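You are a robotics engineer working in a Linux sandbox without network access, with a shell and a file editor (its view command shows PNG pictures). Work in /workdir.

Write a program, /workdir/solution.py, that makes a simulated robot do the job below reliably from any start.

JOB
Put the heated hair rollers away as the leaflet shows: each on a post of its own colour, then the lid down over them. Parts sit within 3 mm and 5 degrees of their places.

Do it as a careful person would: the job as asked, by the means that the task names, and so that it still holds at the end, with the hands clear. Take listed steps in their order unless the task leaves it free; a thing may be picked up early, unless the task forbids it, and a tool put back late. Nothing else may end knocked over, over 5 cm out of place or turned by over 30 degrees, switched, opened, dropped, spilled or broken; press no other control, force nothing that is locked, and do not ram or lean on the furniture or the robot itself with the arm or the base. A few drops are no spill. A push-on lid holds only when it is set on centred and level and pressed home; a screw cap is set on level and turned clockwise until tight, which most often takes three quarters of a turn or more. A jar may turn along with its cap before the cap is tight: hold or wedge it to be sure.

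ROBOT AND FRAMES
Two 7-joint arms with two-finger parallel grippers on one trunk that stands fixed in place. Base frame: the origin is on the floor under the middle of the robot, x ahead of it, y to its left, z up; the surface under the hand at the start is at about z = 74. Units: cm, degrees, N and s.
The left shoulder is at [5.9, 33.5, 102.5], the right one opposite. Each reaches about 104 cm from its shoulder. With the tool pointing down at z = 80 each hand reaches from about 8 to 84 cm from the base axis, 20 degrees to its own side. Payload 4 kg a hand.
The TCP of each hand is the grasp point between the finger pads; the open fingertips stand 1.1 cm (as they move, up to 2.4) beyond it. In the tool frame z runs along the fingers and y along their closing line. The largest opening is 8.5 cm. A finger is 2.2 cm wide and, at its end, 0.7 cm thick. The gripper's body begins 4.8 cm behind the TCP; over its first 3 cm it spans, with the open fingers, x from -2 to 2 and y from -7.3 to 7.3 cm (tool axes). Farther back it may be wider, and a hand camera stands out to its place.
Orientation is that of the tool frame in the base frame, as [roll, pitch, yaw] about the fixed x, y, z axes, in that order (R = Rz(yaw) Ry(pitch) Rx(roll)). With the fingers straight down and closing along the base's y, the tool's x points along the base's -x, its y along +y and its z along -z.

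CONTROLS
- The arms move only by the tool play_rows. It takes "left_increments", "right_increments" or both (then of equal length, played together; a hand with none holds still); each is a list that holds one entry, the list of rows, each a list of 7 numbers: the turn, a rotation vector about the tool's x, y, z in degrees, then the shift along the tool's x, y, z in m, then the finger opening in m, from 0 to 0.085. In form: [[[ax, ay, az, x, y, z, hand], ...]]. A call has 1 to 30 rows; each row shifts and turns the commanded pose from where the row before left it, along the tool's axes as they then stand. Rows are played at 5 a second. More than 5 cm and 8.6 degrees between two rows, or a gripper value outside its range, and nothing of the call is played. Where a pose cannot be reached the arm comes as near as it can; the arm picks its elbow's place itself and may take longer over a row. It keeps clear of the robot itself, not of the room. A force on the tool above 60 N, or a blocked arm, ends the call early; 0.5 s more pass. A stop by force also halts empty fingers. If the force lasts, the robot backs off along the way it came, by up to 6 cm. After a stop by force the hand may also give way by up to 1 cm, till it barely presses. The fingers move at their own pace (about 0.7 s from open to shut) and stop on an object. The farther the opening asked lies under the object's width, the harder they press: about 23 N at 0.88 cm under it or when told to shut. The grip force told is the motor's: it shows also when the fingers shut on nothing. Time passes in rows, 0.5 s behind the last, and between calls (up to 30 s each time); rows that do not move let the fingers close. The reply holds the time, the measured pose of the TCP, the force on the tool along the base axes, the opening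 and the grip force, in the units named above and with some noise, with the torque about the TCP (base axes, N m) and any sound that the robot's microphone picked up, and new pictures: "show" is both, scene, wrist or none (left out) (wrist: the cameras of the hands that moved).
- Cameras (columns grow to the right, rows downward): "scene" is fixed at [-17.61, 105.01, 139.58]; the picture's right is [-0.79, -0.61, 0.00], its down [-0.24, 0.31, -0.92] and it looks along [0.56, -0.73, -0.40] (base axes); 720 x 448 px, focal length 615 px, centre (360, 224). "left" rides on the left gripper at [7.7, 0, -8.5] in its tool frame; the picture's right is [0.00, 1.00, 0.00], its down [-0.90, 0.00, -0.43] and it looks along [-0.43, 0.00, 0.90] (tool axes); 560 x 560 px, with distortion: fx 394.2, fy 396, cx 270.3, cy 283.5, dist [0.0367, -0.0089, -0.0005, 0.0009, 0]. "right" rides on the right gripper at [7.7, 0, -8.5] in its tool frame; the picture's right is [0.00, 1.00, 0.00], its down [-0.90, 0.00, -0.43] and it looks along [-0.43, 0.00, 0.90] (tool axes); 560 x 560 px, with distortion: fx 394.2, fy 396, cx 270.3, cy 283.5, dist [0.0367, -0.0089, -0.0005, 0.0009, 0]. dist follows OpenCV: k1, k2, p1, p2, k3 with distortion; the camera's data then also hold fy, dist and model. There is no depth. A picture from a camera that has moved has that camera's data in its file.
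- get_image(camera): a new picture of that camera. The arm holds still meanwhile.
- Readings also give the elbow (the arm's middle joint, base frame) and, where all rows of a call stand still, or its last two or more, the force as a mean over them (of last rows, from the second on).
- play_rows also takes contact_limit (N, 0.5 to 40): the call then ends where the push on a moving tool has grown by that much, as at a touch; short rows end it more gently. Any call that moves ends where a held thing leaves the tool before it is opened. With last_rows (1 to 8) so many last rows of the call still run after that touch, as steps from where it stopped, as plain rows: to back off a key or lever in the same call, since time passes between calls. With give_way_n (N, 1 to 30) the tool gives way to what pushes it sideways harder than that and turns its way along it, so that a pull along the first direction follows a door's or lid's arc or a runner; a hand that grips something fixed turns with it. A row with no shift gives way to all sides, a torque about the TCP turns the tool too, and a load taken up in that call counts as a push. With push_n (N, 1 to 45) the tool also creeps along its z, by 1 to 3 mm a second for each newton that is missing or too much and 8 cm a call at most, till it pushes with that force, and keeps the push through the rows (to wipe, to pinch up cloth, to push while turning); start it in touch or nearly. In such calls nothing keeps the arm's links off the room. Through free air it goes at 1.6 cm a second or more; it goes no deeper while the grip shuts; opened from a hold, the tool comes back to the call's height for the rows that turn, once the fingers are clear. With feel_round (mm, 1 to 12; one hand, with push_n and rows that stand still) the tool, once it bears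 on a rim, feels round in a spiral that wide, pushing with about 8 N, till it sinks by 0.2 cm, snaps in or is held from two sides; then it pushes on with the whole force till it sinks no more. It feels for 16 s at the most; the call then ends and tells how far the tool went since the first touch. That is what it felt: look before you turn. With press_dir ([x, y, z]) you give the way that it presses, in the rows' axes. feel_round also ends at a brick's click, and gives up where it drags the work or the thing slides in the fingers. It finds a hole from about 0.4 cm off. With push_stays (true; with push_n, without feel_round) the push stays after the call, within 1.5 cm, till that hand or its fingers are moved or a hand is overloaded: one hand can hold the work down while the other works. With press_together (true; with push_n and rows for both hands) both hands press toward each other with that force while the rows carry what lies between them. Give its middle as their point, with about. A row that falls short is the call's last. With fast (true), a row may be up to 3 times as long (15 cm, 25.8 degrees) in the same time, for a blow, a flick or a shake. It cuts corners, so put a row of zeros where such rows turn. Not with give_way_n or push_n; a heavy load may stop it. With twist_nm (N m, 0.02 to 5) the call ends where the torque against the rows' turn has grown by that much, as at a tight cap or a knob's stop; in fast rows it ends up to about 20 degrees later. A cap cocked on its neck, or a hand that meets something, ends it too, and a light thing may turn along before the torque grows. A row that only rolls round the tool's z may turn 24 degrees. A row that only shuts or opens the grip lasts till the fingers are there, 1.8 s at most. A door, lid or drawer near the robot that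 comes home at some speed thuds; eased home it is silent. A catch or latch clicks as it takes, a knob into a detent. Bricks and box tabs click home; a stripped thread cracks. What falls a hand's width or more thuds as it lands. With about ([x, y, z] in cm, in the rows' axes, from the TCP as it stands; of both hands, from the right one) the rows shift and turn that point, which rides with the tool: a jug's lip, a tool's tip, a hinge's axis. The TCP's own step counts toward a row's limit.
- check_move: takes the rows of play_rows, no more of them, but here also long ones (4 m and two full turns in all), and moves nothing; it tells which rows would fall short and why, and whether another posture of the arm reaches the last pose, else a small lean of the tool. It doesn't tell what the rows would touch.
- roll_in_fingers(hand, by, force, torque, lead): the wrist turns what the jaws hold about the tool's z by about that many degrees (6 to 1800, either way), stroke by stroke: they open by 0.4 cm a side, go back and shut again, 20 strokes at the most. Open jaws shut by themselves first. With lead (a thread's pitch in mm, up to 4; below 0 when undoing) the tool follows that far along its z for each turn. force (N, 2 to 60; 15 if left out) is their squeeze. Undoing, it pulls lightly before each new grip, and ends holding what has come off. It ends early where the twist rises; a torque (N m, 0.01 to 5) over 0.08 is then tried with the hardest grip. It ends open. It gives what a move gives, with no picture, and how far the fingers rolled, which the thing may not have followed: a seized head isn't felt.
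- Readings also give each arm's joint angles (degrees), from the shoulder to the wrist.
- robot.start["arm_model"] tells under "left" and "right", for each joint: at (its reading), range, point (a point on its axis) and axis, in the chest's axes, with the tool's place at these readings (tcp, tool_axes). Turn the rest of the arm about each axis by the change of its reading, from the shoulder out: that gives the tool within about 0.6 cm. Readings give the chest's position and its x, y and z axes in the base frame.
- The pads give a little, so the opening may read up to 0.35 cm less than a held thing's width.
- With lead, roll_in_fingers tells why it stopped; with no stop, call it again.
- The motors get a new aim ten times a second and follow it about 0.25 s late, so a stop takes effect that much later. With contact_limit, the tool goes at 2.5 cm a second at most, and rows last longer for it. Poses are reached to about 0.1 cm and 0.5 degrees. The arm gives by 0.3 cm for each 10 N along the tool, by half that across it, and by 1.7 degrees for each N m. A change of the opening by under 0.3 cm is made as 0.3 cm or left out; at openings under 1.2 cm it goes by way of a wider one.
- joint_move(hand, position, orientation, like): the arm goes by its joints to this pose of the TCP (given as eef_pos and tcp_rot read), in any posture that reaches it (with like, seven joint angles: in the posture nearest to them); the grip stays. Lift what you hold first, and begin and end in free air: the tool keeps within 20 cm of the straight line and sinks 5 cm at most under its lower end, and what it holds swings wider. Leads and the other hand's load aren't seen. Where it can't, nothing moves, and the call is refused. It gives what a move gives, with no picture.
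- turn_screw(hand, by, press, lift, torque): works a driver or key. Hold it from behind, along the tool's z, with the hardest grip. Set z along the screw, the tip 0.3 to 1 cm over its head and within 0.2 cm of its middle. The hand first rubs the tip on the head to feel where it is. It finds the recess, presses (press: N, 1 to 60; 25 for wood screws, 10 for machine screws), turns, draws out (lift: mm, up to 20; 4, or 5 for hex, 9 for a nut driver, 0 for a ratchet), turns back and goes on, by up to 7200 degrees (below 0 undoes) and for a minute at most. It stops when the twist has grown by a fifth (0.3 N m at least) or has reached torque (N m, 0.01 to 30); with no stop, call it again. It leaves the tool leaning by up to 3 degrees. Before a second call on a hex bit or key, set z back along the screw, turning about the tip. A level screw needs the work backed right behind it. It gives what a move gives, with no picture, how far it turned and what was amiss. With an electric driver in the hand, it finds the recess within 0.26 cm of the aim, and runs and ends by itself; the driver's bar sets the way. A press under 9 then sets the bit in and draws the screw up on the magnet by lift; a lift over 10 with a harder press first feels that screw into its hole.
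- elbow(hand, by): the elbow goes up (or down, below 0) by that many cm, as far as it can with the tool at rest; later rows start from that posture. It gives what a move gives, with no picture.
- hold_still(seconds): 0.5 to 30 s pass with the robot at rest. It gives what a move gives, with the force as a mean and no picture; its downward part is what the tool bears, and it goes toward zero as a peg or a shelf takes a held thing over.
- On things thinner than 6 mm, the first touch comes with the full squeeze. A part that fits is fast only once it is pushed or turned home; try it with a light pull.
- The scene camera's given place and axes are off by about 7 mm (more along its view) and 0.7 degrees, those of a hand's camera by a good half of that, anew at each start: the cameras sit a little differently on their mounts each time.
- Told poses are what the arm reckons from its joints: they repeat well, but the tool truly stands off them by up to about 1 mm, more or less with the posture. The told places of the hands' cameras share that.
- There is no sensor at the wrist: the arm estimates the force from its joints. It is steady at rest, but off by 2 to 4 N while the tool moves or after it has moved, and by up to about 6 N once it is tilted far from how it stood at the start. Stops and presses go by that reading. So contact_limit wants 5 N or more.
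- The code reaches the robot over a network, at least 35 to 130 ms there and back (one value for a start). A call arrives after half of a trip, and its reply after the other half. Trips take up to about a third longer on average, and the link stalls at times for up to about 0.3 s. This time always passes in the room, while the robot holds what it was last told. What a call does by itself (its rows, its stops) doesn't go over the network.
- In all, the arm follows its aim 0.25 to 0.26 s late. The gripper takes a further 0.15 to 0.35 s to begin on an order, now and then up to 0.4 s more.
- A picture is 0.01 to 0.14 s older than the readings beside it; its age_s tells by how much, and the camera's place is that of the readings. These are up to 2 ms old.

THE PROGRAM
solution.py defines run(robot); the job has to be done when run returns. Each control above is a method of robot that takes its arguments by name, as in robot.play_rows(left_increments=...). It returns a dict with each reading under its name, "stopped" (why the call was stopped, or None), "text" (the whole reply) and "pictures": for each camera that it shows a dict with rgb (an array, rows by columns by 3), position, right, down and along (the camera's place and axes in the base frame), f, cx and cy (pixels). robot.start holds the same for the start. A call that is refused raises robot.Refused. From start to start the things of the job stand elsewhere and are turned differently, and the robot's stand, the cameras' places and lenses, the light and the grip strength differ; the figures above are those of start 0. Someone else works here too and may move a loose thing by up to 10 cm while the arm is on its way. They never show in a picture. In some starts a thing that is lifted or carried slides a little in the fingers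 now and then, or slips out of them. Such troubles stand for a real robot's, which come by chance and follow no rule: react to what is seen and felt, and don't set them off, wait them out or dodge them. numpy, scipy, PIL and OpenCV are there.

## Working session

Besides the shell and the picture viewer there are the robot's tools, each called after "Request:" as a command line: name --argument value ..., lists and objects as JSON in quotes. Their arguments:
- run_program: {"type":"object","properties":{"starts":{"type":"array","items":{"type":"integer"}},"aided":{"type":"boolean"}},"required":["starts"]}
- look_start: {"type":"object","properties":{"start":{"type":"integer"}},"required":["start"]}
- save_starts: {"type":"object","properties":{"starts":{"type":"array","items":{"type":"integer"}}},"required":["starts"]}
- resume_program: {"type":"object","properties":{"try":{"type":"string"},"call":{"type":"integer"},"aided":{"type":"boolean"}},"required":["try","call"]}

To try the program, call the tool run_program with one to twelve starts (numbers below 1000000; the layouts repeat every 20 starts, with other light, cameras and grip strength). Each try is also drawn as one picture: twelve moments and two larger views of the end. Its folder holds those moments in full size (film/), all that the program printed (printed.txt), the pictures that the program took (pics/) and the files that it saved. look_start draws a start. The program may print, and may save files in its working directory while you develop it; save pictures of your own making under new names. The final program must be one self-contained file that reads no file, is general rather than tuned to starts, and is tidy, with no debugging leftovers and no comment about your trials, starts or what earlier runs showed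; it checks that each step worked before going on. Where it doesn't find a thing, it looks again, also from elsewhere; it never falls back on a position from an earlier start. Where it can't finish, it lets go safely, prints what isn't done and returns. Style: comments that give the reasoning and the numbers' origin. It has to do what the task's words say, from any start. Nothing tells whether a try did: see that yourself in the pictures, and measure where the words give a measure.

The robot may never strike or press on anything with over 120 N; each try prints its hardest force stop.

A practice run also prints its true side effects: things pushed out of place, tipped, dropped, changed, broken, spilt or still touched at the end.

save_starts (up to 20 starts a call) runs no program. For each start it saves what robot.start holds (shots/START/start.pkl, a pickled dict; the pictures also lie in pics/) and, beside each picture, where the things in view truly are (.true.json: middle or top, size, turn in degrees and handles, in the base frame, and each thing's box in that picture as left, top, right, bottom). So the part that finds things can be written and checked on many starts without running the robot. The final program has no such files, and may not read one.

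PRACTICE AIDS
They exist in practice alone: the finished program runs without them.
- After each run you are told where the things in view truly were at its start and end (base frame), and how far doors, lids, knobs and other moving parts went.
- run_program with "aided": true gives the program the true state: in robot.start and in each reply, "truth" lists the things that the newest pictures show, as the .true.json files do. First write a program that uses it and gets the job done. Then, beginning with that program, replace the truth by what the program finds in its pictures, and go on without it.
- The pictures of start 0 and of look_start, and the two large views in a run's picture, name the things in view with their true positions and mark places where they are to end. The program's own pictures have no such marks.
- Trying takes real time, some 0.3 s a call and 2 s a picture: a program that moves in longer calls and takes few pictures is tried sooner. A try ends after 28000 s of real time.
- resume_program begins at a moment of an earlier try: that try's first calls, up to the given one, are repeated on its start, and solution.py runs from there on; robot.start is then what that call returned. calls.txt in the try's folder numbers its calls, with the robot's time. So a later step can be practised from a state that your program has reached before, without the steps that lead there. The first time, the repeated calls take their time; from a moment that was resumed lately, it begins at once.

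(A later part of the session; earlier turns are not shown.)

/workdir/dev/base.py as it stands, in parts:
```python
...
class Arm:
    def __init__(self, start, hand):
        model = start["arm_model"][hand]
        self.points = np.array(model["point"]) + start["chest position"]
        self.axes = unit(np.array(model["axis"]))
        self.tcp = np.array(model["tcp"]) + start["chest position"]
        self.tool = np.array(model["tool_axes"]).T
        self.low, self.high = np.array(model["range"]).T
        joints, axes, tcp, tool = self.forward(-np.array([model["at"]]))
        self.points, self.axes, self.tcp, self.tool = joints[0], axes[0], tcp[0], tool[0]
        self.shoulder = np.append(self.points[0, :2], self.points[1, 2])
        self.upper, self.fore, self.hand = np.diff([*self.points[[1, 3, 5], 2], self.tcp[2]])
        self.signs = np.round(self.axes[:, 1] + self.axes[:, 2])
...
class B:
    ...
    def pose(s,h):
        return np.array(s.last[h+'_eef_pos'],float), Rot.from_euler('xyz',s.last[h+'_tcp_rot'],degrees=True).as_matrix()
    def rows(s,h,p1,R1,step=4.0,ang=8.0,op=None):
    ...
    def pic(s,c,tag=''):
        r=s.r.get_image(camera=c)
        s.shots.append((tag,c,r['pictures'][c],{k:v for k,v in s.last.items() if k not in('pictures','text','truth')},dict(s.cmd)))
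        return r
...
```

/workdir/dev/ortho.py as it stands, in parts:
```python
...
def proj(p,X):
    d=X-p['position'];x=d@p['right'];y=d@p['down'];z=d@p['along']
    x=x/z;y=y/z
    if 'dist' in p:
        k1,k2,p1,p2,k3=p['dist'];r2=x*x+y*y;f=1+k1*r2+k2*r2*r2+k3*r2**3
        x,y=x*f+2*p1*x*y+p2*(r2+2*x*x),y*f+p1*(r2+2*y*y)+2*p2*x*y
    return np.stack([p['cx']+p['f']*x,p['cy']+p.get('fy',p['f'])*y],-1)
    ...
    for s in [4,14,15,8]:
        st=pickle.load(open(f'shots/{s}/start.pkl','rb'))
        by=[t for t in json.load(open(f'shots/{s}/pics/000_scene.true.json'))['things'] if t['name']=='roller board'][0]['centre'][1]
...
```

Request:
run_program --starts '[15]'

```text
start 15: the program ran to its end; ended at 176 s after 87 calls; force stops 0; side effects: none; picture: runs/004_start15/film.png
truly, at the start (base frame, cm): roller heater middle [58.5, 0.0, 79.4], turned -90.0 degrees; large purple roller middle [57.7, -16.4, 78.1], turned -34.0 degrees; large purple roller middle [53.5, -23.7, 78.1], turned 159.0 degrees; large purple roller middle [68.7, -25.6, 78.1], turned 171.0 degrees; large purple roller middle [71.6, -19.7, 78.1], turned 163.0 degrees; medium pink roller middle [44.5, -9.2, 77.1], turned 118.0 degrees; medium pink roller middle [51.2, -36.6, 77.1], turned 69.0 degrees; medium pink roller middle [64.4, -38.1, 75.5], turned 180.0 degrees; medium pink roller middle [70.5, -36.8, 77.1], turned 168.0 degrees; small teal roller middle [41.8, -19.1, 77.1], turned 90.0 degrees; small teal roller middle [44.0, -13.6, 77.1], turned -177.0 degrees; small teal roller middle [83.9, -28.6, 75.1], turned -85.0 degrees; small teal roller middle [73.7, -4.4, 78.1], turned 145.0 degrees; small teal roller middle [75.6, -28.5, 78.1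], turned 177.0 degrees; clear roller lid middle [65.1, 28.8, 80.3], turned 177.0 degrees; roller board middle [64.0, 0.0, 74.5], turned -90.0 degrees
truly, at the end (base frame, cm): roller heater middle [58.5, 0.0, 79.4], turned -90.0 degrees; large purple roller middle [57.7, -16.4, 78.1], turned -34.0 degrees; large purple roller middle [53.5, -23.7, 78.1], turned 159.0 degrees; large purple roller middle [68.7, -25.6, 78.1], turned 171.0 degrees; large purple roller middle [71.6, -19.7, 78.1], turned 163.0 degrees; medium pink roller middle [44.5, -9.2, 77.1], turned 118.0 degrees; medium pink roller middle [51.2, -36.6, 77.1], turned 69.0 degrees; medium pink roller middle [64.4, -38.1, 75.5], turned 180.0 degrees; medium pink roller middle [70.5, -36.8, 77.1], turned 168.0 degrees; small teal roller middle [41.8, -19.1, 77.1], turned 90.0 degrees; small teal roller middle [44.0, -13.6, 77.1], turned -177.0 degrees; small teal roller middle [83.9, -28.6, 75.1], turned -85.0 degrees; small teal roller middle [73.7, -4.4, 78.1], turned 145.0 degrees; small teal roller middle [75.6, -28.5, 78.1], turned 177.0 degrees; clear roller lid middle [65.1, 28.8, 80.3], turned 177.0 degrees; roller leaflet middle [92.6, -2.4, 87.3], turned -91.0 degrees
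[2.4, -0.1, -1.7] op 0.0 sw 0.0 [26.2, 27.3, 1.3, 83.0, -0.6, 69.8, 65.3] 
still right [ 50. -12.  98.] err [ 0.   -0.01 -0.02] [-0.   0.1  0.1] t 134.8 F [2.4, -0.2, -1.8] op 0.0 sw 0.0 [26.2, 27.3, 1.3, 83.0, -0.6, 69.8, 65.3] 
jm right [ 50. -12.  98.] err [ 0.02 -0.03 -0.01] [ 0.1 -0.   0. ] t 140.3 F [1.2, 1.8, -2.7] op 0.0 sw -0.3 [25.7, 27.2, 0.6, 83.2, -0.4, 69.6, -25.0] 
      dq [ 0.32 -0.06  0.58  0.1  -0.39 -0.03  0.36] maxtravel 91 dt 5.5 sink 0.0
go right [ 50. -12.  98.] err [ 0.02 -0.02  0.  ] [ 0.1 -0.   0. ] t 141.7 F [1.0, 1.8, -2.8] op 2.99 sw -0.3 [25.7, 27.2, 0.6, 83.2, -0.4, 69.6, -24.9] 
go right [ 50. -20.  90.] err [-0.04 -0.06 -0.04] [ 0.3  0.1 -0. ] t 143.0 F [0.5, 0.6, -2.8] op 2.99 sw -0.0 [16.8, 28.9, 1.2, 96.9, -1.0, 54.2, -15.2] 
go left [ 50.  14. 108.] err [0.02 0.   0.02] [ 0.  -0.   0.2] t 144.7 F [0.2, 3.2, -0.7] op 8.51 sw 2.9 [-14.8, 27.5, -4.7, 98.3, -61.2, 81.8, -54.2] 
jm right [ 50. -20.  90.] err [0.01 0.01 0.  ] [-0.1 -0.1  0.1] t 150.1 F [2.9, -0.6, -2.6] op 2.99 sw -1.3 [15.6, 28.9, -1.2, 96.8, 0.9, 54.2, 73.0] 
      dq [-0.71 -0.03 -1.21 -0.02  0.9  -0.06 -0.7 ] maxtravel 89 dt 5.4 sink 0.0
jm left [ 40.  40. 108.] err [ 0.07 -0.05  0.02] [0.01 0.14 0.3 ] t 161.4 F [-0.6, 0.4, -0.2] op 8.51 sw 0.5 [-14.1, 5.3, -2.7, 94.6, 0.3, 80.2, 151.1] 
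      dq [-2.32  0.2  -2.8  -0.27  0.31  0.18 -0.77] maxtravel 206 dt 11.3 sink 3.3
jm right [ 62. -36.  84.] err [ 0.05 -0.07 -0.05] [0.2  0.19 0.03] t 163.0 F [0.5, 0.1, -2.8] op 2.99 sw 6.9 [13.1, 47.2, 10.5, 78.1, 14.2, 58.1, 76.5] 
      dq [-1.77 -0.06 -2.88 -0.35  2.19  0.47 -1.3 ] maxtravel 18 dt 1.6 sink 0.0
go right [ 62. -36.  84.] err [ 0.03 -0.05 -0.02] [0.1 0.  0.1] t 164.4 F [0.9, -0.1, -1.8] op 8.51 sw 7.0 [13.3, 47.1, 10.6, 78.3, 14.3, 58.0, 76.3] 
jm right [ 62. -30.  95.] err [-0.02  0.07  0.07] [-0.2 -0.2  0.1] t 166.4 F [2.0, -1.2, -2.8] op 8.51 sw 7.2 [9.4, 38.2, 12.0, 69.8, -7.6, 72.5, 92.5] 
      dq [-1.29 -0.35 -2.78  0.08  1.98 -0.4  -1.31] maxtravel 24 dt 2.0 sink 0.0
jm right [ 76.  -28.6  87. ] err [ 0.01 -0.02  0.07] [-0.   0.   0.2] t 174.3 F [2.1, -2.8, -0.7] op 8.51 sw 25.4 [24.0, 47.9, 35.4, 83.0, 132.1, -31.2, 31.4] 
      dq [ 0.72  0.35  1.59 -0.03 -2.01 -0.75  1.58] maxtravel 142 dt 7.9 sink 0.0
jm right [ 78.  -28.6  84. ] err [ 0.   -0.01  0.03] [-0.   0.   0.2] t 175.5 F [3.8, -0.8, -0.2] op 8.51 sw 25.7 [22.2, 52.3, 33.8, 79.4, 130.4, -30.2, 31.8] 
      dq [ 0.9   0.37  1.94  0.   -2.61 -0.95  1.86] maxtravel 4 dt 1.2 sink 0.0
```

```bash
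cd /workdir; grep -E "dq|refus|no post" runs/004_start15/printed.txt | head -28 | cut -c1-120; cat > dev/sh.py <<'EOF'
import sys,pickle,cv2,numpy as np
S=pickle.load(open(sys.argv[1],'rb'));idx=eval(sys.argv[2]);cols=int(sys.argv[3]);sc=float(sys.argv[4])
t=[]
for i in idx:
    c=cv2.resize(S[i][2]['rgb'][:,:,::-1].copy(),None,fx=sc,fy=sc,interpolation=cv2.INTER_CUBIC if sc>1 else cv2.INTER_AREA)
    cv2.putText(c,f'{i} {S[i][0]} {S[i][1]}',(5,18),0,.55,(0,255,255));t.append(c)
while len(t)%cols:t.append(t[0]*0)
cv2.imwrite('view/a.jpg',np.vstack([np.hstack(t[i:i+cols]) for i in range(0,len(t),cols)]),[cv2.IMWRITE_JPEG_QUALITY,93])
print([(i,s[0],s[1][0]) for i,s in enumerate(S)])
EOF
python3 dev/sh.py runs/004_start15/shots.pkl "[-16,-12,-10,-6,-5,-4,-3,-2,-1]" 3 0.9
```

```text
      dq [-7.27  0.12 -7.62 -0.21  0.05  0.04 -0.61] maxtravel 302 dt 15.9 sink 0.0
      dq [-0.58  0.39 -1.69 -0.5   1.21  0.52 -0.69] maxtravel 25 dt 1.9 sink 0.0
      dq [ 0.69 -0.1   0.94 -0.06 -0.62 -0.03  0.54] maxtravel 29 dt 2.3 sink 0.0
      dq [ 0.31  0.22  0.43 -0.41 -0.28  0.44 -0.02] maxtravel 36 dt 2.7 sink 0.0
      dq [ 0.11  0.13  0.33 -0.32 -0.38  0.25  0.19] maxtravel 45 dt 3.2 sink 0.0
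      dq [ 0.5  -0.17  1.44 -0.02 -1.28 -0.15  0.79] maxtravel 45 dt 3.1 sink 0.0
      dq [ 1.   -0.18  2.54 -0.1  -1.98 -0.06  1.3 ] maxtravel 46 dt 3.2 sink 0.0
      dq [-0.2  -0.01 -0.16 -0.02 -0.14 -0.02  0.27] maxtravel 21 dt 2.0 sink 0.2
      dq [ 0.3  -0.19  0.63  0.31 -0.38 -0.27  0.3 ] maxtravel 33 dt 2.6 sink 0.2
      dq [-0.3   0.01 -0.67  0.03  0.62 -0.07 -0.21] maxtravel 45 dt 3.1 sink 0.0
      dq [-0.29  0.17 -0.83 -0.48  0.93  0.33 -0.61] maxtravel 20 dt 2.0 sink 0.4
      dq [-0.35  0.26 -2.15 -0.22  1.93  0.13 -0.78] maxtravel 259 dt 13.8 sink 0.0
      dq [ 0.78 -0.    1.   -0.17 -0.19  0.18  0.33] maxtravel 68 dt 4.0 sink 0.0
      dq [-0.29  0.   -0.59  0.18  0.4  -0.27 -0.39] maxtravel 65 dt 3.9 sink 0.0
      dq [ 0.69 -0.19  1.15  0.13 -0.83 -0.23  0.65] maxtravel 28 dt 2.2 sink 0.0
      dq [ 0.3  -0.17  0.84  0.19 -0.68 -0.26  0.39] maxtravel 36 dt 2.7 sink 0.0
      dq [ 0.1   0.23  0.04 -0.41  0.02  0.34  0.2 ] maxtravel 45 dt 3.2 sink 0.0
      dq [ 0.2   0.02  0.64 -0.2  -0.68  0.04  0.4 ] maxtravel 45 dt 3.2 sink 0.0
      dq [ 0.6  -0.28  1.84  0.2  -1.58 -0.26  1.  ] maxtravel 45 dt 3.1 sink 0.0
      dq [ 0.1  -0.12  0.05  0.09  0.15 -0.03 -0.34] maxtravel 21 dt 2.0 sink 0.2
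      dq [ 0.7   0.02  1.64 -0.19 -1.08  0.23  0.49] maxtravel 33 dt 2.6 sink 0.2
      dq [ 0.7  -0.28  1.93  0.21 -1.48 -0.27  0.69] maxtravel 45 dt 3.1 sink 0.0
      dq [-0.39  0.17 -0.93 -0.5   0.83  0.34 -0.72] maxtravel 18 dt 1.9 sink 0.4
      dq [ 0.14 -0.02  0.05  0.14  0.12 -0.14 -0.17] maxtravel 259 dt 13.8 sink 0.0
      dq [ 0.82 -0.06  1.38 -0.01 -0.69  0.07  0.66] maxtravel 82 dt 5.1 sink 0.0
      dq [ 0.89  0.09  1.16 -0.33 -0.04  0.47  0.19] maxtravel 224 dt 12.0 sink 0.0
      dq [ 0.32 -0.06  0.58  0.1  -0.39 -0.03  0.36] maxtravel 91 dt 5.5 sink 0.0
      dq [-0.71 -0.03 -1.21 -0.02  0.9  -0.06 -0.7 ] maxtravel 89 dt 5.4 sink 0.0
[(0, 'heater', 'l'), (1, 'heater', 'l'), (2, 'heater', 'l'), (3, 'heater', 'l'), (4, 'heater', 'l'), (5, 'heater', 'l'), (6, 'heater', 'l'), (7, 'heater', 'l'), (8, 'heater', 'l'), (9, 'heater', 'l'), (10, 'heater', 'l'), (11, 'heater', 'r'), (12, 'heater', 'r'), (13, 'heater', 'r'), (14, 'heater', 'r'), (15, 'heater', 'r'), (16, 'heater', 'r'), (17, 'heater', 'r'), (18, 'heater', 'r'), (19, 'heater', 'r'), (20, 'heater', 'r'), (21, 'heater', 'r'), (22, 'grip0.085', 'l'), (23, 'grip0.085', 'r'), (24, 'grip0.05', 'l'), (25, 'grip0.05', 'r'), (26, 'grip0.038', 'l'), (27, 'grip0.038', 'r'), (28, 'grip0.023', 'l'), (29, 'grip0.023', 'r'), (30, 'grip0', 'l'), (31, 'grip0', 'r'), (32, 'gripside', 'l'), (33, 'gripside', 'l'), (34, 'gripside', 'l'), (35, 'gripside', 'l'), (36, 'lying', 'r'), (37, 'lying', 'r'), (38, 'lying', 'r')]
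```

View /workdir/view/a.jpg

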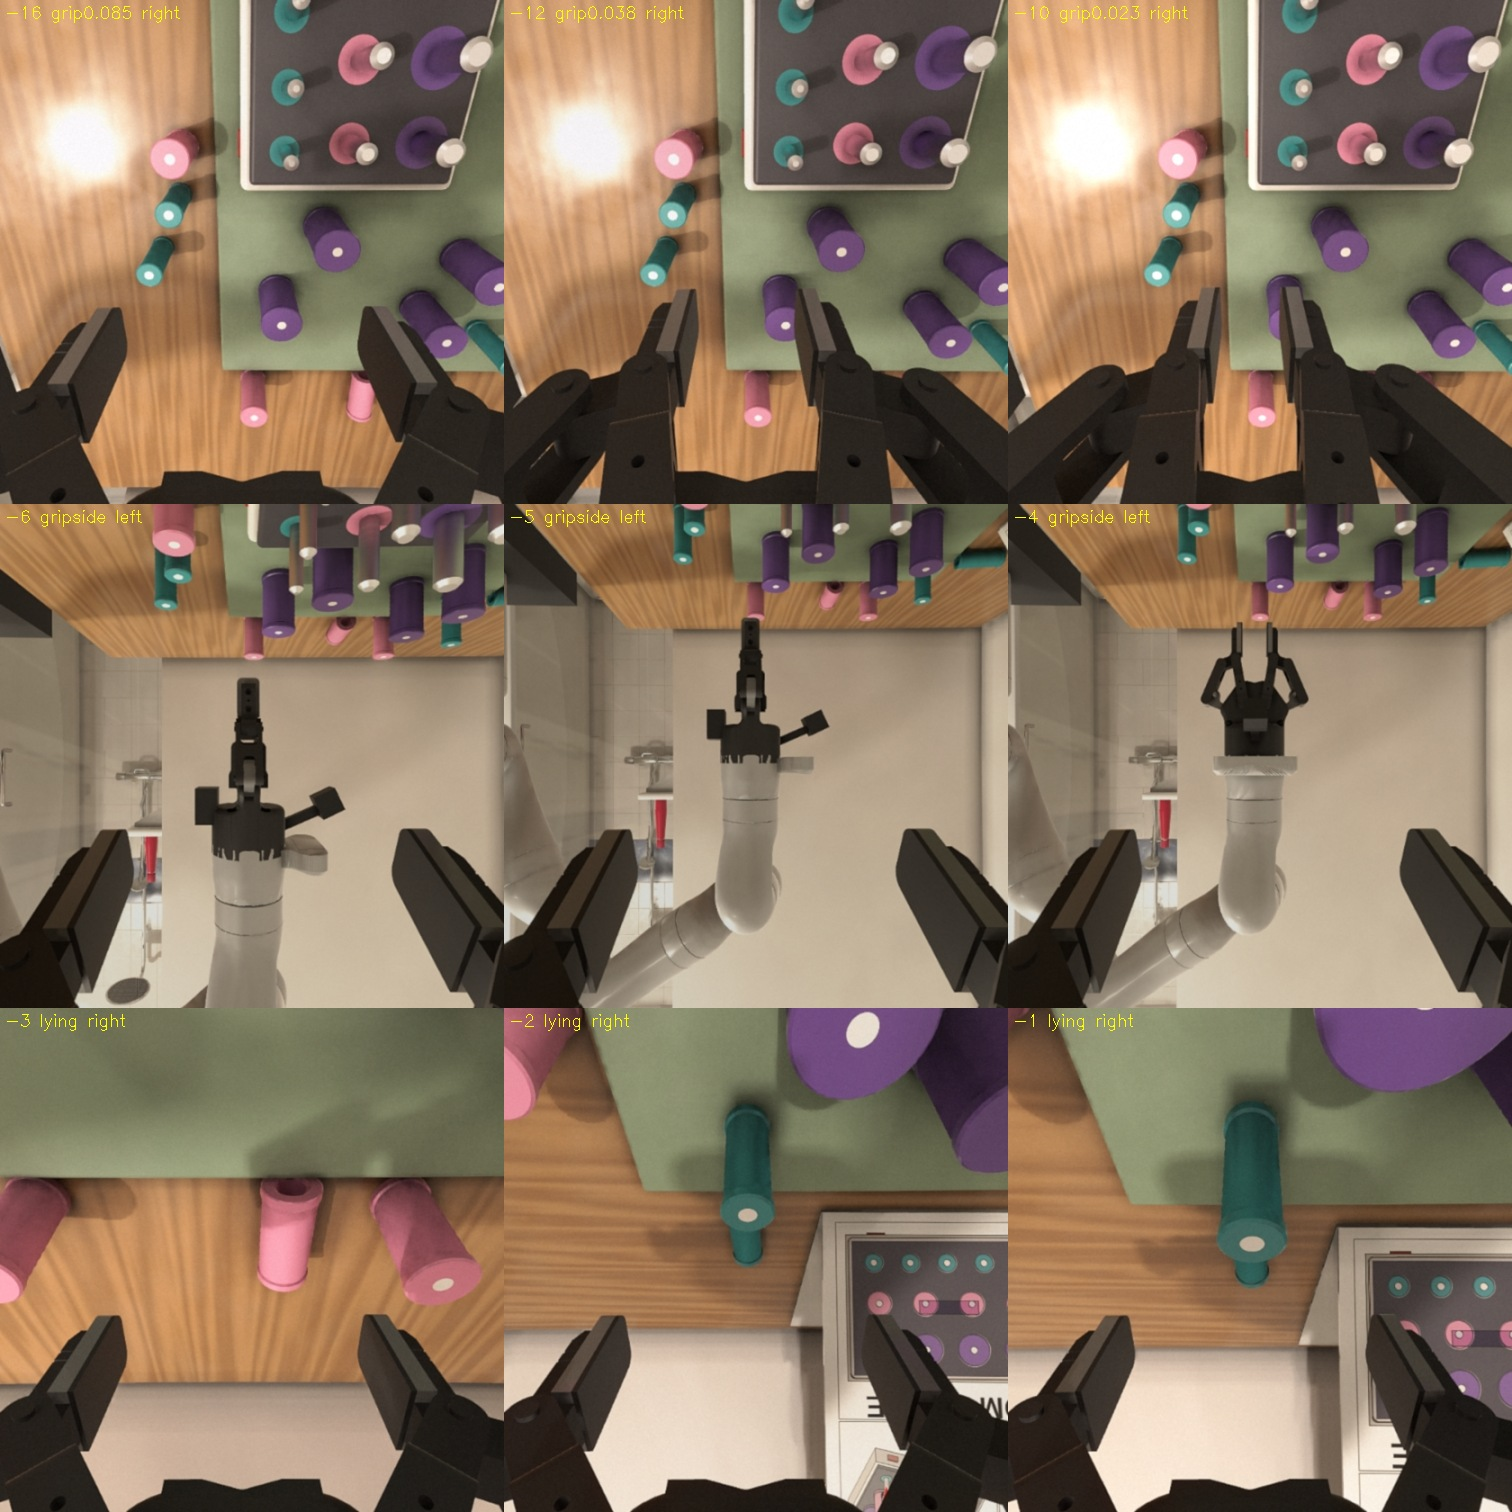

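```bash
cd /workdir; cat > dev/t3.py <<'EOF'
import sys;sys.path.insert(0,'dev')
from base import *
from ortho import proj
S=pickle.load(open('runs/004_start15/shots.pkl','rb'))
out=[]
for i,ax,off in [(22,1,1.1),(26,1,1.1),(28,1,1.1),(32,0,0)]:
    tag,c,P,rd,cmd=S[i];p,R=cmd['right']
    zs=np.arange(-17,4,1/36);ys=np.arange(-10,10,1/36)
    Zg,Yg=np.meshgrid(zs,ys,indexing='ij')
    Xw=p+Zg[...,None]*R[:,2]+Yg[...,None]*R[:,ax]+off*R[:,0]
    uv=proj(P,Xw).astype(np.float32)
    im=cv2.remap(P['rgb'][:,:,::-1].copy(),uv[...,0],uv[...,1],cv2.INTER_CUBIC)
    im=(255*(im/255)**0.6).astype(np.uint8)
    for z in range(-17,4): cv2.line(im,(0,(z+17)*36),(720,(z+17)*36),(0,200,200) if z else (0,0,255));cv2.putText(im,str(z),(0,(z+17)*36),0,.45,(0,0,255))
    for y in range(-10,10): cv2.line(im,((y+10)*36,0),((y+10)*36,800),(0,200,200) if y else (0,0,255));cv2.putText(im,str(y),((y+10)*36,12),0,.45,(0,0,255))
    out.append(im)
cv2.imwrite('view/a.jpg',np.vstack([np.hstack(out[:2]),np.hstack(out[2:])]))
for tag,c,P,rd,cmd in S[:22]:
    p,R=cmd[c];pm=np.array(rd[c+'_eef_pos']);Rm=Rot.from_euler('xyz',rd[c+'_tcp_rot'],degrees=True).as_matrix();C=np.array([P['right'],P['down'],P['along']]).T
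    print(c,'cam in cmd',R.T@(P['position']-p),Rot.from_matrix(R.T@C).as_euler('xyz',degrees=True),'in meas',Rm.T@(P['position']-pm),Rot.from_matrix(Rm.T@C).as_euler('xyz',degrees=True))
EOF
python3 dev/t3.py
```

```text
left cam in cmd [ 7.71  0.05 -8.41] [-25.33  -0.01  89.97] in meas [ 7.76  0.12 -8.39] [-25.53  -0.01  90.07]
left cam in cmd [ 7.73  0.1  -8.45] [-25.56   0.11  90.26] in meas [ 7.72  0.14 -8.43] [-25.46  -0.06  90.07]
left cam in cmd [ 7.79  0.08 -8.36] [-25.46   0.24  89.98] in meas [ 7.76  0.14 -8.39] [-25.46  -0.06  90.08]
left cam in cmd [ 7.77  0.04 -8.42] [-25.42   0.14  90.02] in meas [ 7.72  0.08 -8.39] [-25.52   0.04  90.12]
left cam in cmd [ 7.71  0.06 -8.44] [-25.39   0.2   90.05] in meas [ 7.71  0.07 -8.4 ] [-25.49   0.    90.04]
left cam in cmd [ 7.76  0.12 -8.37] [-25.6    0.05  90.25] in meas [ 7.76  0.06 -8.41] [-25.5    0.05  90.05]
left cam in cmd [ 7.74  0.09 -8.38] [-25.68   0.18  90.11] in meas [ 7.75  0.12 -8.43] [-25.48  -0.04  90.01]
left cam in cmd [ 7.76  0.06 -8.42] [-25.37   0.11  90.11] in meas [ 7.75  0.09 -8.42] [-25.48   0.01  90.11]
left cam in cmd [ 7.75  0.11 -8.38] [-25.44   0.07  90.2 ] in meas [ 7.71  0.09 -8.4 ] [-25.44  -0.03  90.1 ]
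left cam in cmd [ 7.67  0.15 -8.49] [-25.29  -0.09  90.06] in meas [ 7.74  0.11 -8.43] [-25.49  -0.09  90.06]
left cam in cmd [ 7.76  0.02 -8.37] [-25.51   0.13  89.83] in meas [ 7.75  0.1  -8.4 ] [-25.51  -0.04  90.02]
right cam in cmd [ 7.61 -0.12 -8.5 ] [-25.65   0.2   90.25] in meas [ 7.64 -0.13 -8.53] [-25.55  -0.    90.05]
right cam in cmd [ 7.67 -0.16 -8.52] [-25.5   -0.07  89.97] in meas [ 7.62 -0.1  -8.53] [-25.5    0.01  90.07]
right cam in cmd [ 7.65 -0.16 -8.51] [-25.48   0.04  90.01] in meas [ 7.63 -0.12 -8.53] [-25.48  -0.06  90.01]
right cam in cmd [ 7.66 -0.12 -8.5 ] [-25.61  -0.12  89.85] in meas [ 7.64 -0.12 -8.5 ] [-25.51  -0.02  90.05]
right cam in cmd [ 7.64 -0.1  -8.5 ] [-25.49  -0.18  90.07] in meas [ 7.61 -0.13 -8.49] [-25.49   0.02  89.97]
right cam in cmd [ 7.65 -0.07 -8.55] [-25.51  -0.17  89.95] in meas [ 7.64 -0.13 -8.53] [-25.51   0.03  90.05]
right cam in cmd [ 7.62 -0.07 -8.58] [-25.35   0.08  90.27] in meas [ 7.67 -0.08 -8.53] [-25.45   0.03  90.07]
right cam in cmd [ 7.62 -0.07 -8.49] [-25.37   0.29  90.11] in meas [ 7.6  -0.1  -8.53] [-25.47  -0.01  90.01]
right cam in cmd [ 7.63 -0.08 -8.49] [-25.55  -0.06  90.15] in meas [ 7.6  -0.09 -8.52] [-25.45   0.04  90.05]
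right cam in cmd [ 7.57 -0.16 -8.56] [-25.47   0.09  90.17] in meas [ 7.67 -0.12 -8.49] [-25.47  -0.07  90.08]
right cam in cmd [ 7.63 -0.04 -8.48] [-25.68  -0.1   90.15] in meas [ 7.61 -0.09 -8.52] [-25.48  -0.02  90.05]
```

View /workdir/view/a.jpg

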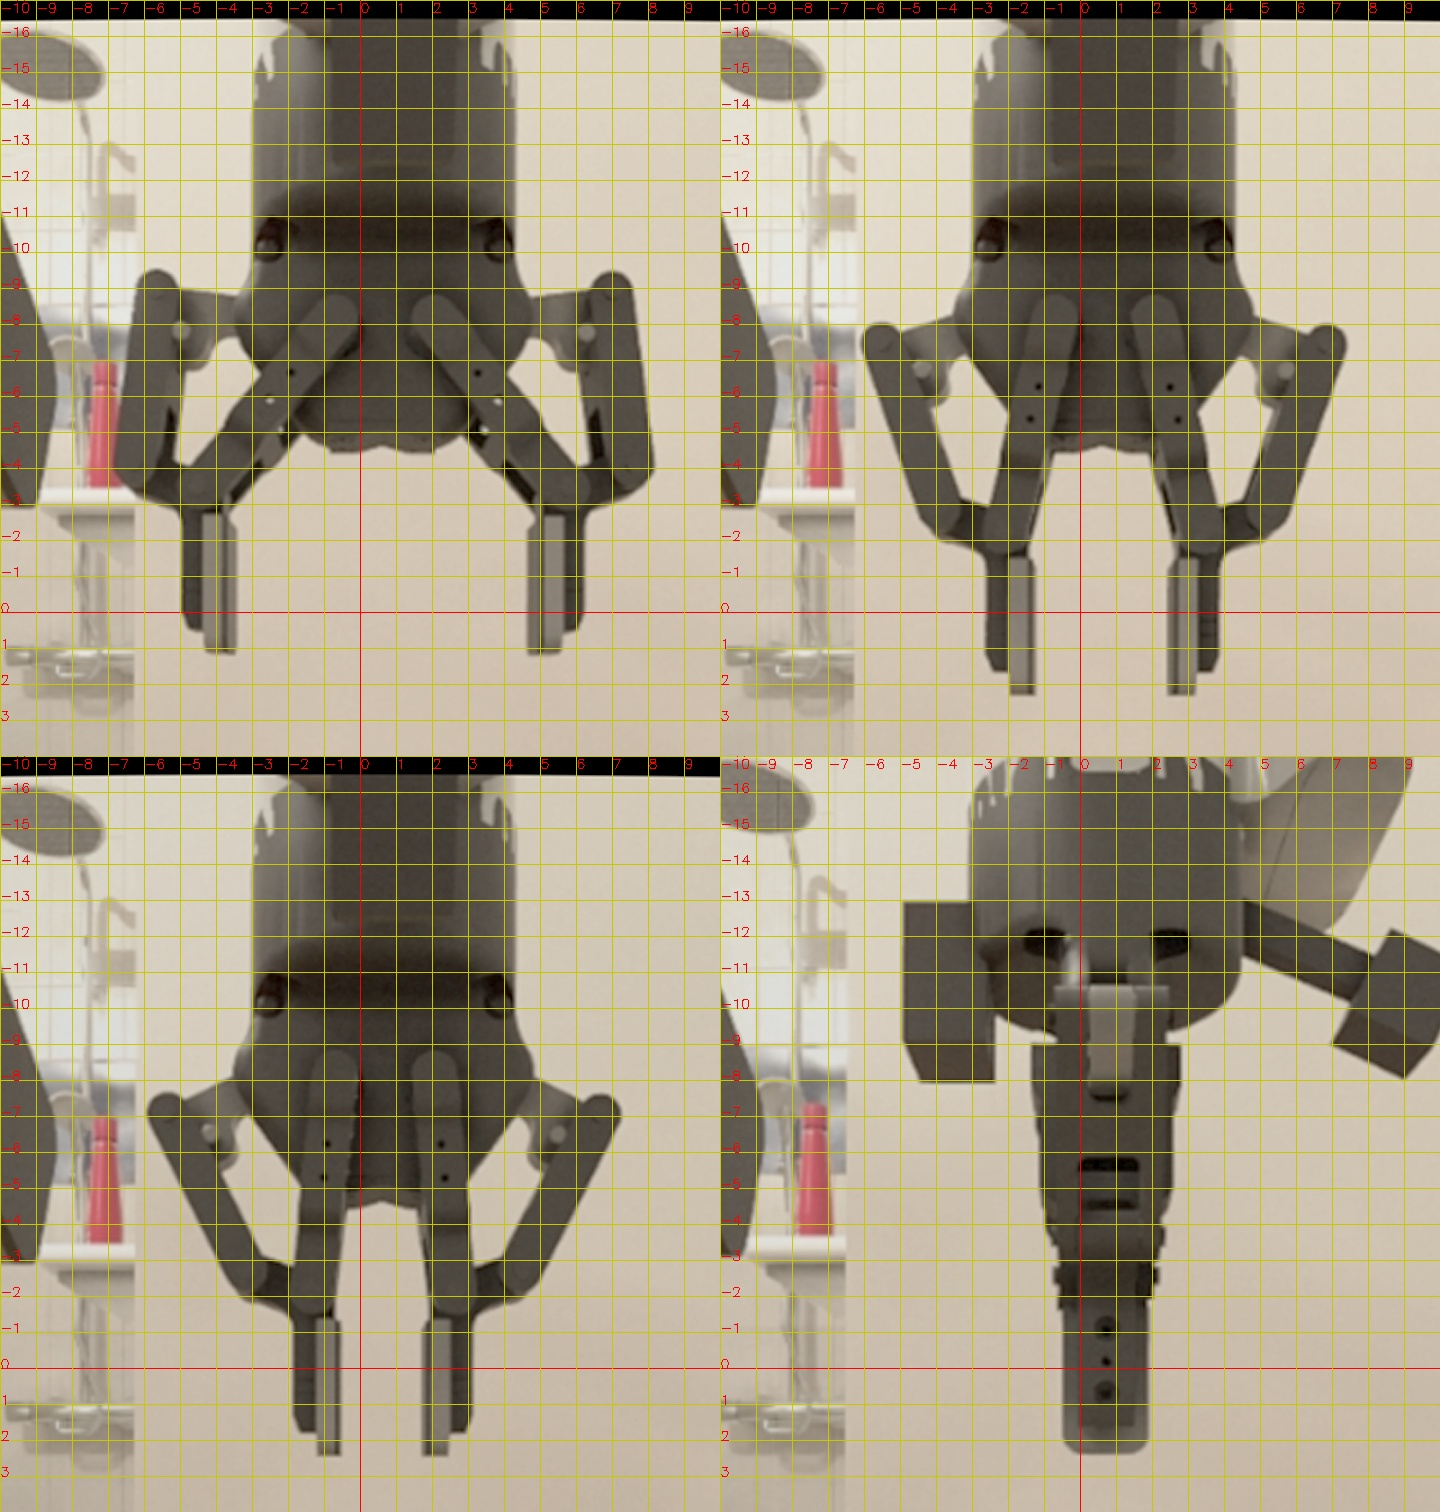

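```bash
cd /workdir; cat > dev/t4.py <<'EOF'
import sys;sys.path.insert(0,'dev')
from base import *
from ortho import proj
from scipy.optimize import least_squares
from scipy import ndimage as ni
S=pickle.load(open('runs/004_start15/shots.pkl','rb'))[:22]
def mount(P,m):
    C=np.array([P['right'],P['down'],P['along']]).T;Q=dict(P)
    Q['position']=P['position']+C@m[:3];C=C@Rot.from_rotvec(np.radians(m[3:6])).as_matrix()
    Q['right'],Q['down'],Q['along']=C.T
    if len(m)>6: Q['f']=P['f']*(1+m[6]/100);Q['fy']=P['fy']*(1+m[6]/100)
    return Q
posts=np.array([[58.5+x,y] for x,ys in[(5,[-7.8,-2.6,2.6,7.8]),(0,[-7.8,-2.6,2.6,7.8]),(-4.8,[-8.4,-4.2,0,4.2,8.4])] for y in ys])
dots=np.array([[57.7,-16.4,81.2],[53.5,-23.7,81.2],[68.7,-25.6,81.2],[71.6,-19.7,81.2],[44.5,-9.2,80.2],[41.8,-19.1,80.2],[44,-13.6,80.2],[73.7,-4.4,81.2]])
pts=np.vstack([np.c_[posts,np.full(13,83.8)],dots]);rad=np.r_[[.8]*4,[.65]*4,[.5]*5,[.38]*8]
M={'left':np.zeros(7),'right':np.zeros(7)}
for it in range(4):
    obs=[]
    for k,(tag,c,P,rd,cmd) in enumerate(S):
        Q=mount(P,M[c]);uv=proj(Q,pts);g=P['rgb'].min(2).astype(np.float32)
        for j,(u,v) in enumerate(uv):
            r=rad[j]*394/((pts[j]-Q['position'])@Q['along'])
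            if not(25<u<535 and 25<v<535) or (v>325 and (u<170 or u>390)) or v>500:continue
            w=int(r*1.6+(14 if it==0 else 3));x0,y0=int(u)-w,int(v)-w
            if x0<0 or y0<0:continue
            p=g[y0:y0+2*w+1,x0:x0+2*w+1]
            m=p>(np.percentile(p,99)*0.62+np.percentile(p,30)*.38 if j>12 else np.percentile(p,97)*.5+np.percentile(p,30)*.5)
            lab,n=ni.label(m);best=None
            for i in range(1,n+1):
                yy,xx=np.nonzero(lab==i)
                if 0.35<len(xx)/(np.pi*r*r)<1.5:
                    d=np.hypot(xx.mean()+x0-u,yy.mean()+y0-v)
                    if best is None or d<best[0]:best=(d,xx.mean()+x0,yy.mean()+y0,np.sqrt(len(xx)/np.pi)/r*rad[j])
            if best:obs.append((k,j,*best[1:]))
    obs=np.array(obs)
    def res(x):
        M={'left':x[:7],'right':x[7:14]};X_=x[14:].reshape(-1,3);o=[]
        for k,(tag,c,P,rd,cmd) in enumerate(S):
            ob=obs[obs[:,0]==k];o.append((proj(mount(P,M[c]),X_[ob[:,1].astype(int)])-ob[:,2:4]).ravel())
        return np.r_[np.concatenate(o),x[:14]*.3]
    s=least_squares(res,np.r_[M['left'],M['right'],pts.ravel()],loss='soft_l1',f_scale=.7)
    M={'left':s.x[:7],'right':s.x[7:14]};pts=s.x[14:].reshape(-1,3);print(len(obs),np.median(np.abs(s.fun)),M)
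for j in range(len(pts)):print(j,pts[j]-[58.5,0,0]*np.array(j<13),np.median(obs[obs[:,1]==j,4]).round(3),(obs[:,1]==j).sum())
pickle.dump((M,pts),open('view/ba.pkl','wb'))
EOF
python3 dev/t4.py
```

```text
281 0.6046696344128009 {'left': array([-0.67,  0.12,  0.41,  0.17,  0.05,  0.17,  0.29]), 'right': array([ 0.22,  0.4 , -0.64,  0.27, -0.06,  0.26, -0.92])}
283 0.5244796942157421 {'left': array([-0.72,  0.15,  0.54,  0.28,  0.14,  0.27, -0.55]), 'right': array([ 0.2 ,  0.42, -0.81,  0.3 , -0.03,  0.3 , -0.52])}Traceback (most recent call last):
  File "/workdir/dev/t4.py", line 27, in <module>
    m=p>(np.percentile(p,99)*0.62+np.percentile(p,30)*.38 if j>12 else np.percentile(p,97)*.5+np.percentile(p,30)*.5)
         ~~~~~~~~~~~~~^^^^^^
    return _quantile_unchecked(
        a, q, axis, out, overwrite_input, method, keepdims, weights)
    return _ureduce(a,
                    func=_quantile_ureduce_func,
    ...<5 lines>...
                    overwrite_input=overwrite_input,
                    method=method)
    r = func(a, **kwargs)
    result = _quantile(arr,
                       quantiles=q,
    ...<2 lines>...
                       out=out,
                       weights=wgt)
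    slices_having_nans = np.isnan(arr[-1, ...])
                                  ~~~^^^^^^^^^
IndexError: index -1 is out of bounds for axis 0 with size 0
```

```bash
cd /workdir; sed -i 's/if x0<0 or y0<0:continue/if x0<0 or y0<0 or r<1:continue/' dev/t4.py; sed -i 's/return np.r_\[np.concatenate(o),x\[:14\]\*.3\]/return np.r_[np.concatenate(o),x[:14]*.3,(x[14:]-pts.ravel())*.1]/' dev/t4.py; cat >> dev/t4.py <<'EOF'
out=[]
for z in [78.0,78.4,78.8]:
    xs=np.arange(-10,10,1/28)+58.5;ys=np.arange(-13.5,13.5,1/28);Xg,Yg=np.meshgrid(xs,ys,indexing='ij');ims=[]
    for tag,c,P,rd,cmd in S:
        uv=proj(mount(P,M[c]),np.stack([Xg,Yg,Xg*0+z],-1)).astype(np.float32)
        ims.append(cv2.remap(P['rgb'][:,:,::-1].copy(),uv[...,0],uv[...,1],cv2.INTER_CUBIC,borderMode=cv2.BORDER_REPLICATE))
    out.append(np.median(ims,0).astype(np.uint8))
i=1;P=S[i][2];im=cv2.resize(P['rgb'][100:400,60:465,::-1].copy(),out[0].shape[1::-1],interpolation=cv2.INTER_CUBIC);out.append(im)
cv2.imwrite('view/a.jpg',np.vstack([np.hstack(out[:2]),np.hstack(out[2:])]))
EOF
python3 dev/t4.py
```

```text
281 0.5189299967502734 {'left': array([-0.67,  0.12,  0.41,  0.17,  0.05,  0.17,  0.29]), 'right': array([ 0.22,  0.4 , -0.64,  0.27, -0.06,  0.26, -0.92])}
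283 0.465775988744781 {'left': array([-0.72,  0.15,  0.54,  0.28,  0.14,  0.27, -0.55]), 'right': array([ 0.2 ,  0.42, -0.81,  0.3 , -0.03,  0.3 , -0.52])}
284 0.4691115124771841 {'left': array([-0.72,  0.15,  0.55,  0.28,  0.14,  0.27, -0.57]), 'right': array([ 0.2 ,  0.42, -0.81,  0.29, -0.03,  0.3 , -0.5 ])}
283 0.4667893419549287 {'left': array([-0.72,  0.15,  0.55,  0.28,  0.14,  0.27, -0.58]), 'right': array([ 0.2 ,  0.42, -0.81,  0.29, -0.03,  0.3 , -0.5 ])}
0 [ 4.96 -8.16 83.61] 0.824 16
1 [ 5.   -2.73 83.53] 0.808 22
2 [ 5.03  2.74 83.49] 0.819 22
3 [ 5.    8.14 83.58] 0.842 16
4 [-0.4  -8.16 83.62] 0.587 20
5 [-0.4  -2.74 83.53] 0.587 22
6 [-0.38  2.75 83.49] 0.598 22
7 [-0.36  8.18 83.58] 0.601 21
8 [-5.27 -8.69 83.62] 0.402 15
9 [-5.25 -4.33 83.57] 0.419 21
10 [-5.24  0.02 83.53] 0.414 22
11 [-5.22  4.38 83.56] 0.423 21
12 [-5.21  8.71 83.6 ] 0.401 17
13 [ 57.69 -16.48  81.12] 0.346 5
14 [ 53.46 -23.68  81.17] 0.274 1
15 [ 68.67 -25.58  81.15] 0.28 1
16 [ 72.35 -19.32  81.57] nan 0
17 [44.45 -9.2  80.17] 0.361 6
18 [ 41.8 -19.1  80.2] nan 0
19 [ 43.86 -13.72  80.01] 0.336 4
20 [73.66 -4.46 81.25] 0.361 9
numpy/_core/fromnumeric.py:3860: RuntimeWarning: Mean of empty slice.
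  return _methods._mean(a, axis=axis, dtype=dtype,
numpy/_core/_methods.py:144: RuntimeWarning: invalid value encountered in scalar divide
  ret = ret.dtype.type(ret / rcount)
```

View /workdir/view/a.jpg

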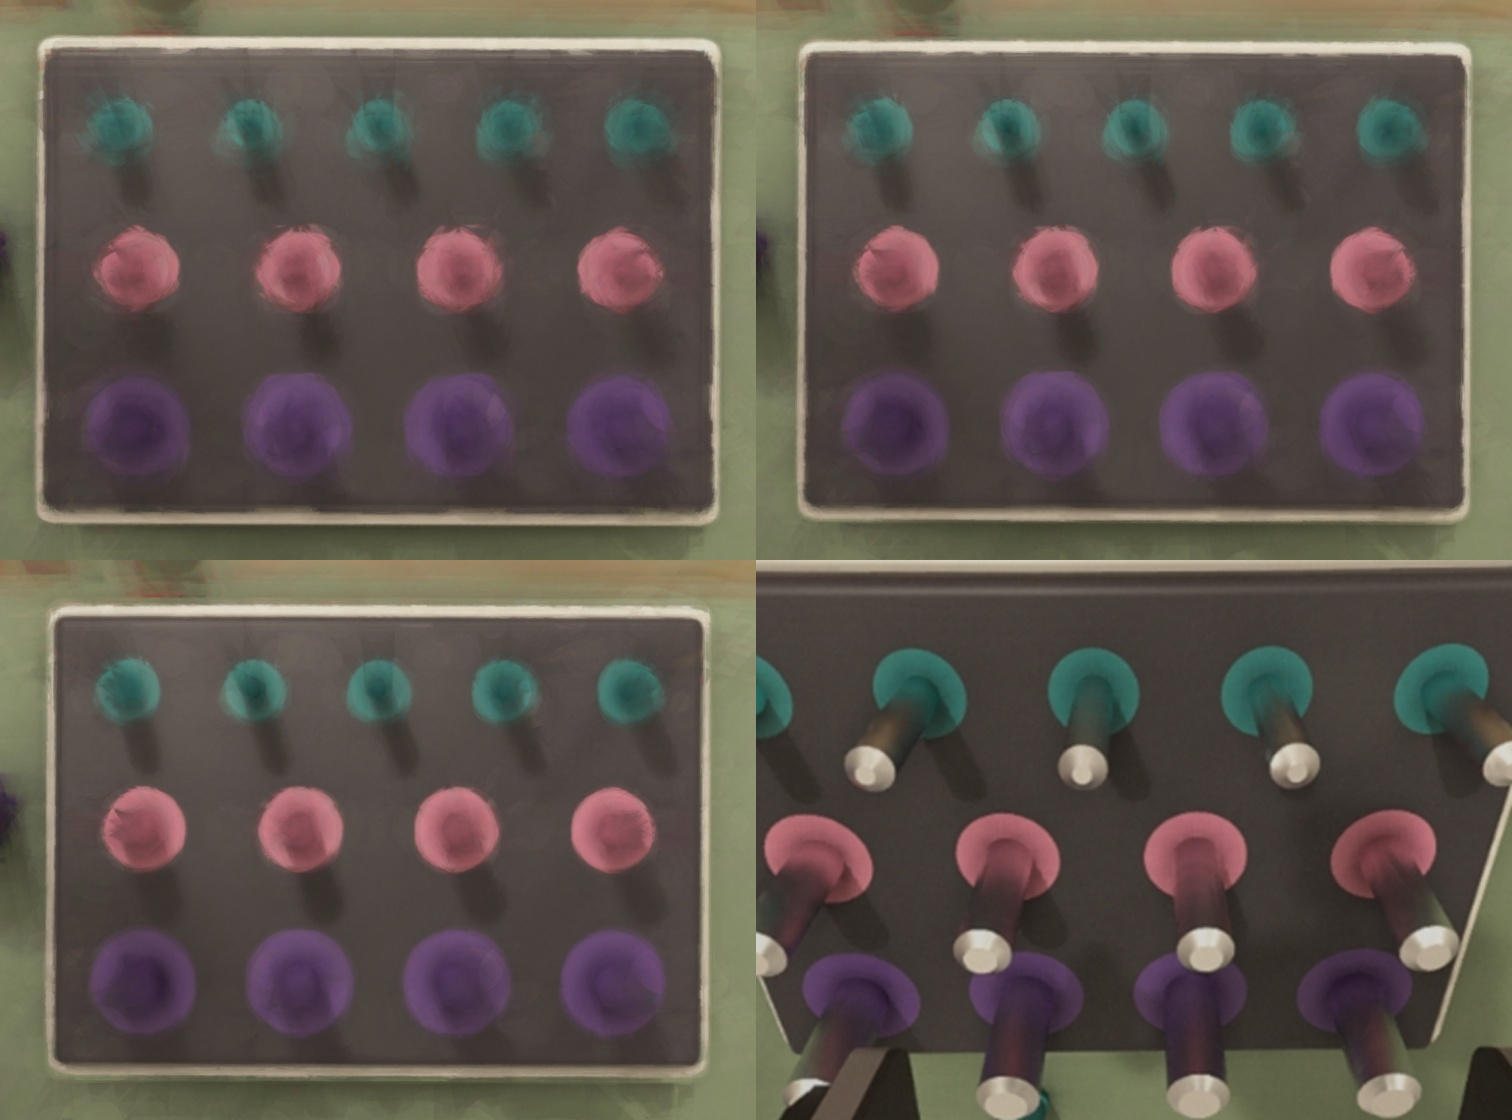

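```bash
cd /workdir; cat > dev/t5.py <<'EOF'
import sys,json;sys.path.insert(0,'dev')
from base import *
from ortho import proj
tiles=[]
for s in range(20):
    st=pickle.load(open(f'shots/{s}/start.pkl','rb'))
    for c in ['left','right']:
        im=cv2.GaussianBlur(st['pictures'][c]['rgb'].astype(np.float32),(0,0),1.0)
        m=im.max(2)>45
        l=np.log(im[m]+4);a=l[:,0]-l[:,1];b=l[:,2]-l[:,1]
        N=200;ia=np.clip(((a+1.5)/2.8*N).astype(int),0,N-1);ib=np.clip(((1.4-b)/2.8*N).astype(int),0,N-1)
        h=np.zeros((N,N));np.add.at(h,(ib,ia),1);col=np.zeros((N,N,3));np.add.at(col,(ib,ia),im[m]/im[m].max(1,keepdims=True))
        t=(col/np.maximum(h,1)[...,None]*np.clip(np.log1p(h)/4,0,1)[...,None]*255).astype(np.uint8)[:,:,::-1].copy()
        for v in np.arange(-1,1.1,.5):
            k=int((v+1.5)/2.8*N);cv2.line(t,(k,0),(k,N),(60,60,60) if v else (120,120,120));k=int((1.4-v)/2.8*N);cv2.line(t,(0,k),(N,k),(60,60,60) if v else (120,120,120))
        cv2.putText(t,f'{s}{c[0]}',(2,14),0,.5,(255,255,255));tiles.append(t)
cv2.imwrite('view/a.png',np.vstack([np.hstack(tiles[i:i+8]) for i in range(0,40,8)]))
EOF
python3 dev/t5.py
```

```text
(no output)
```

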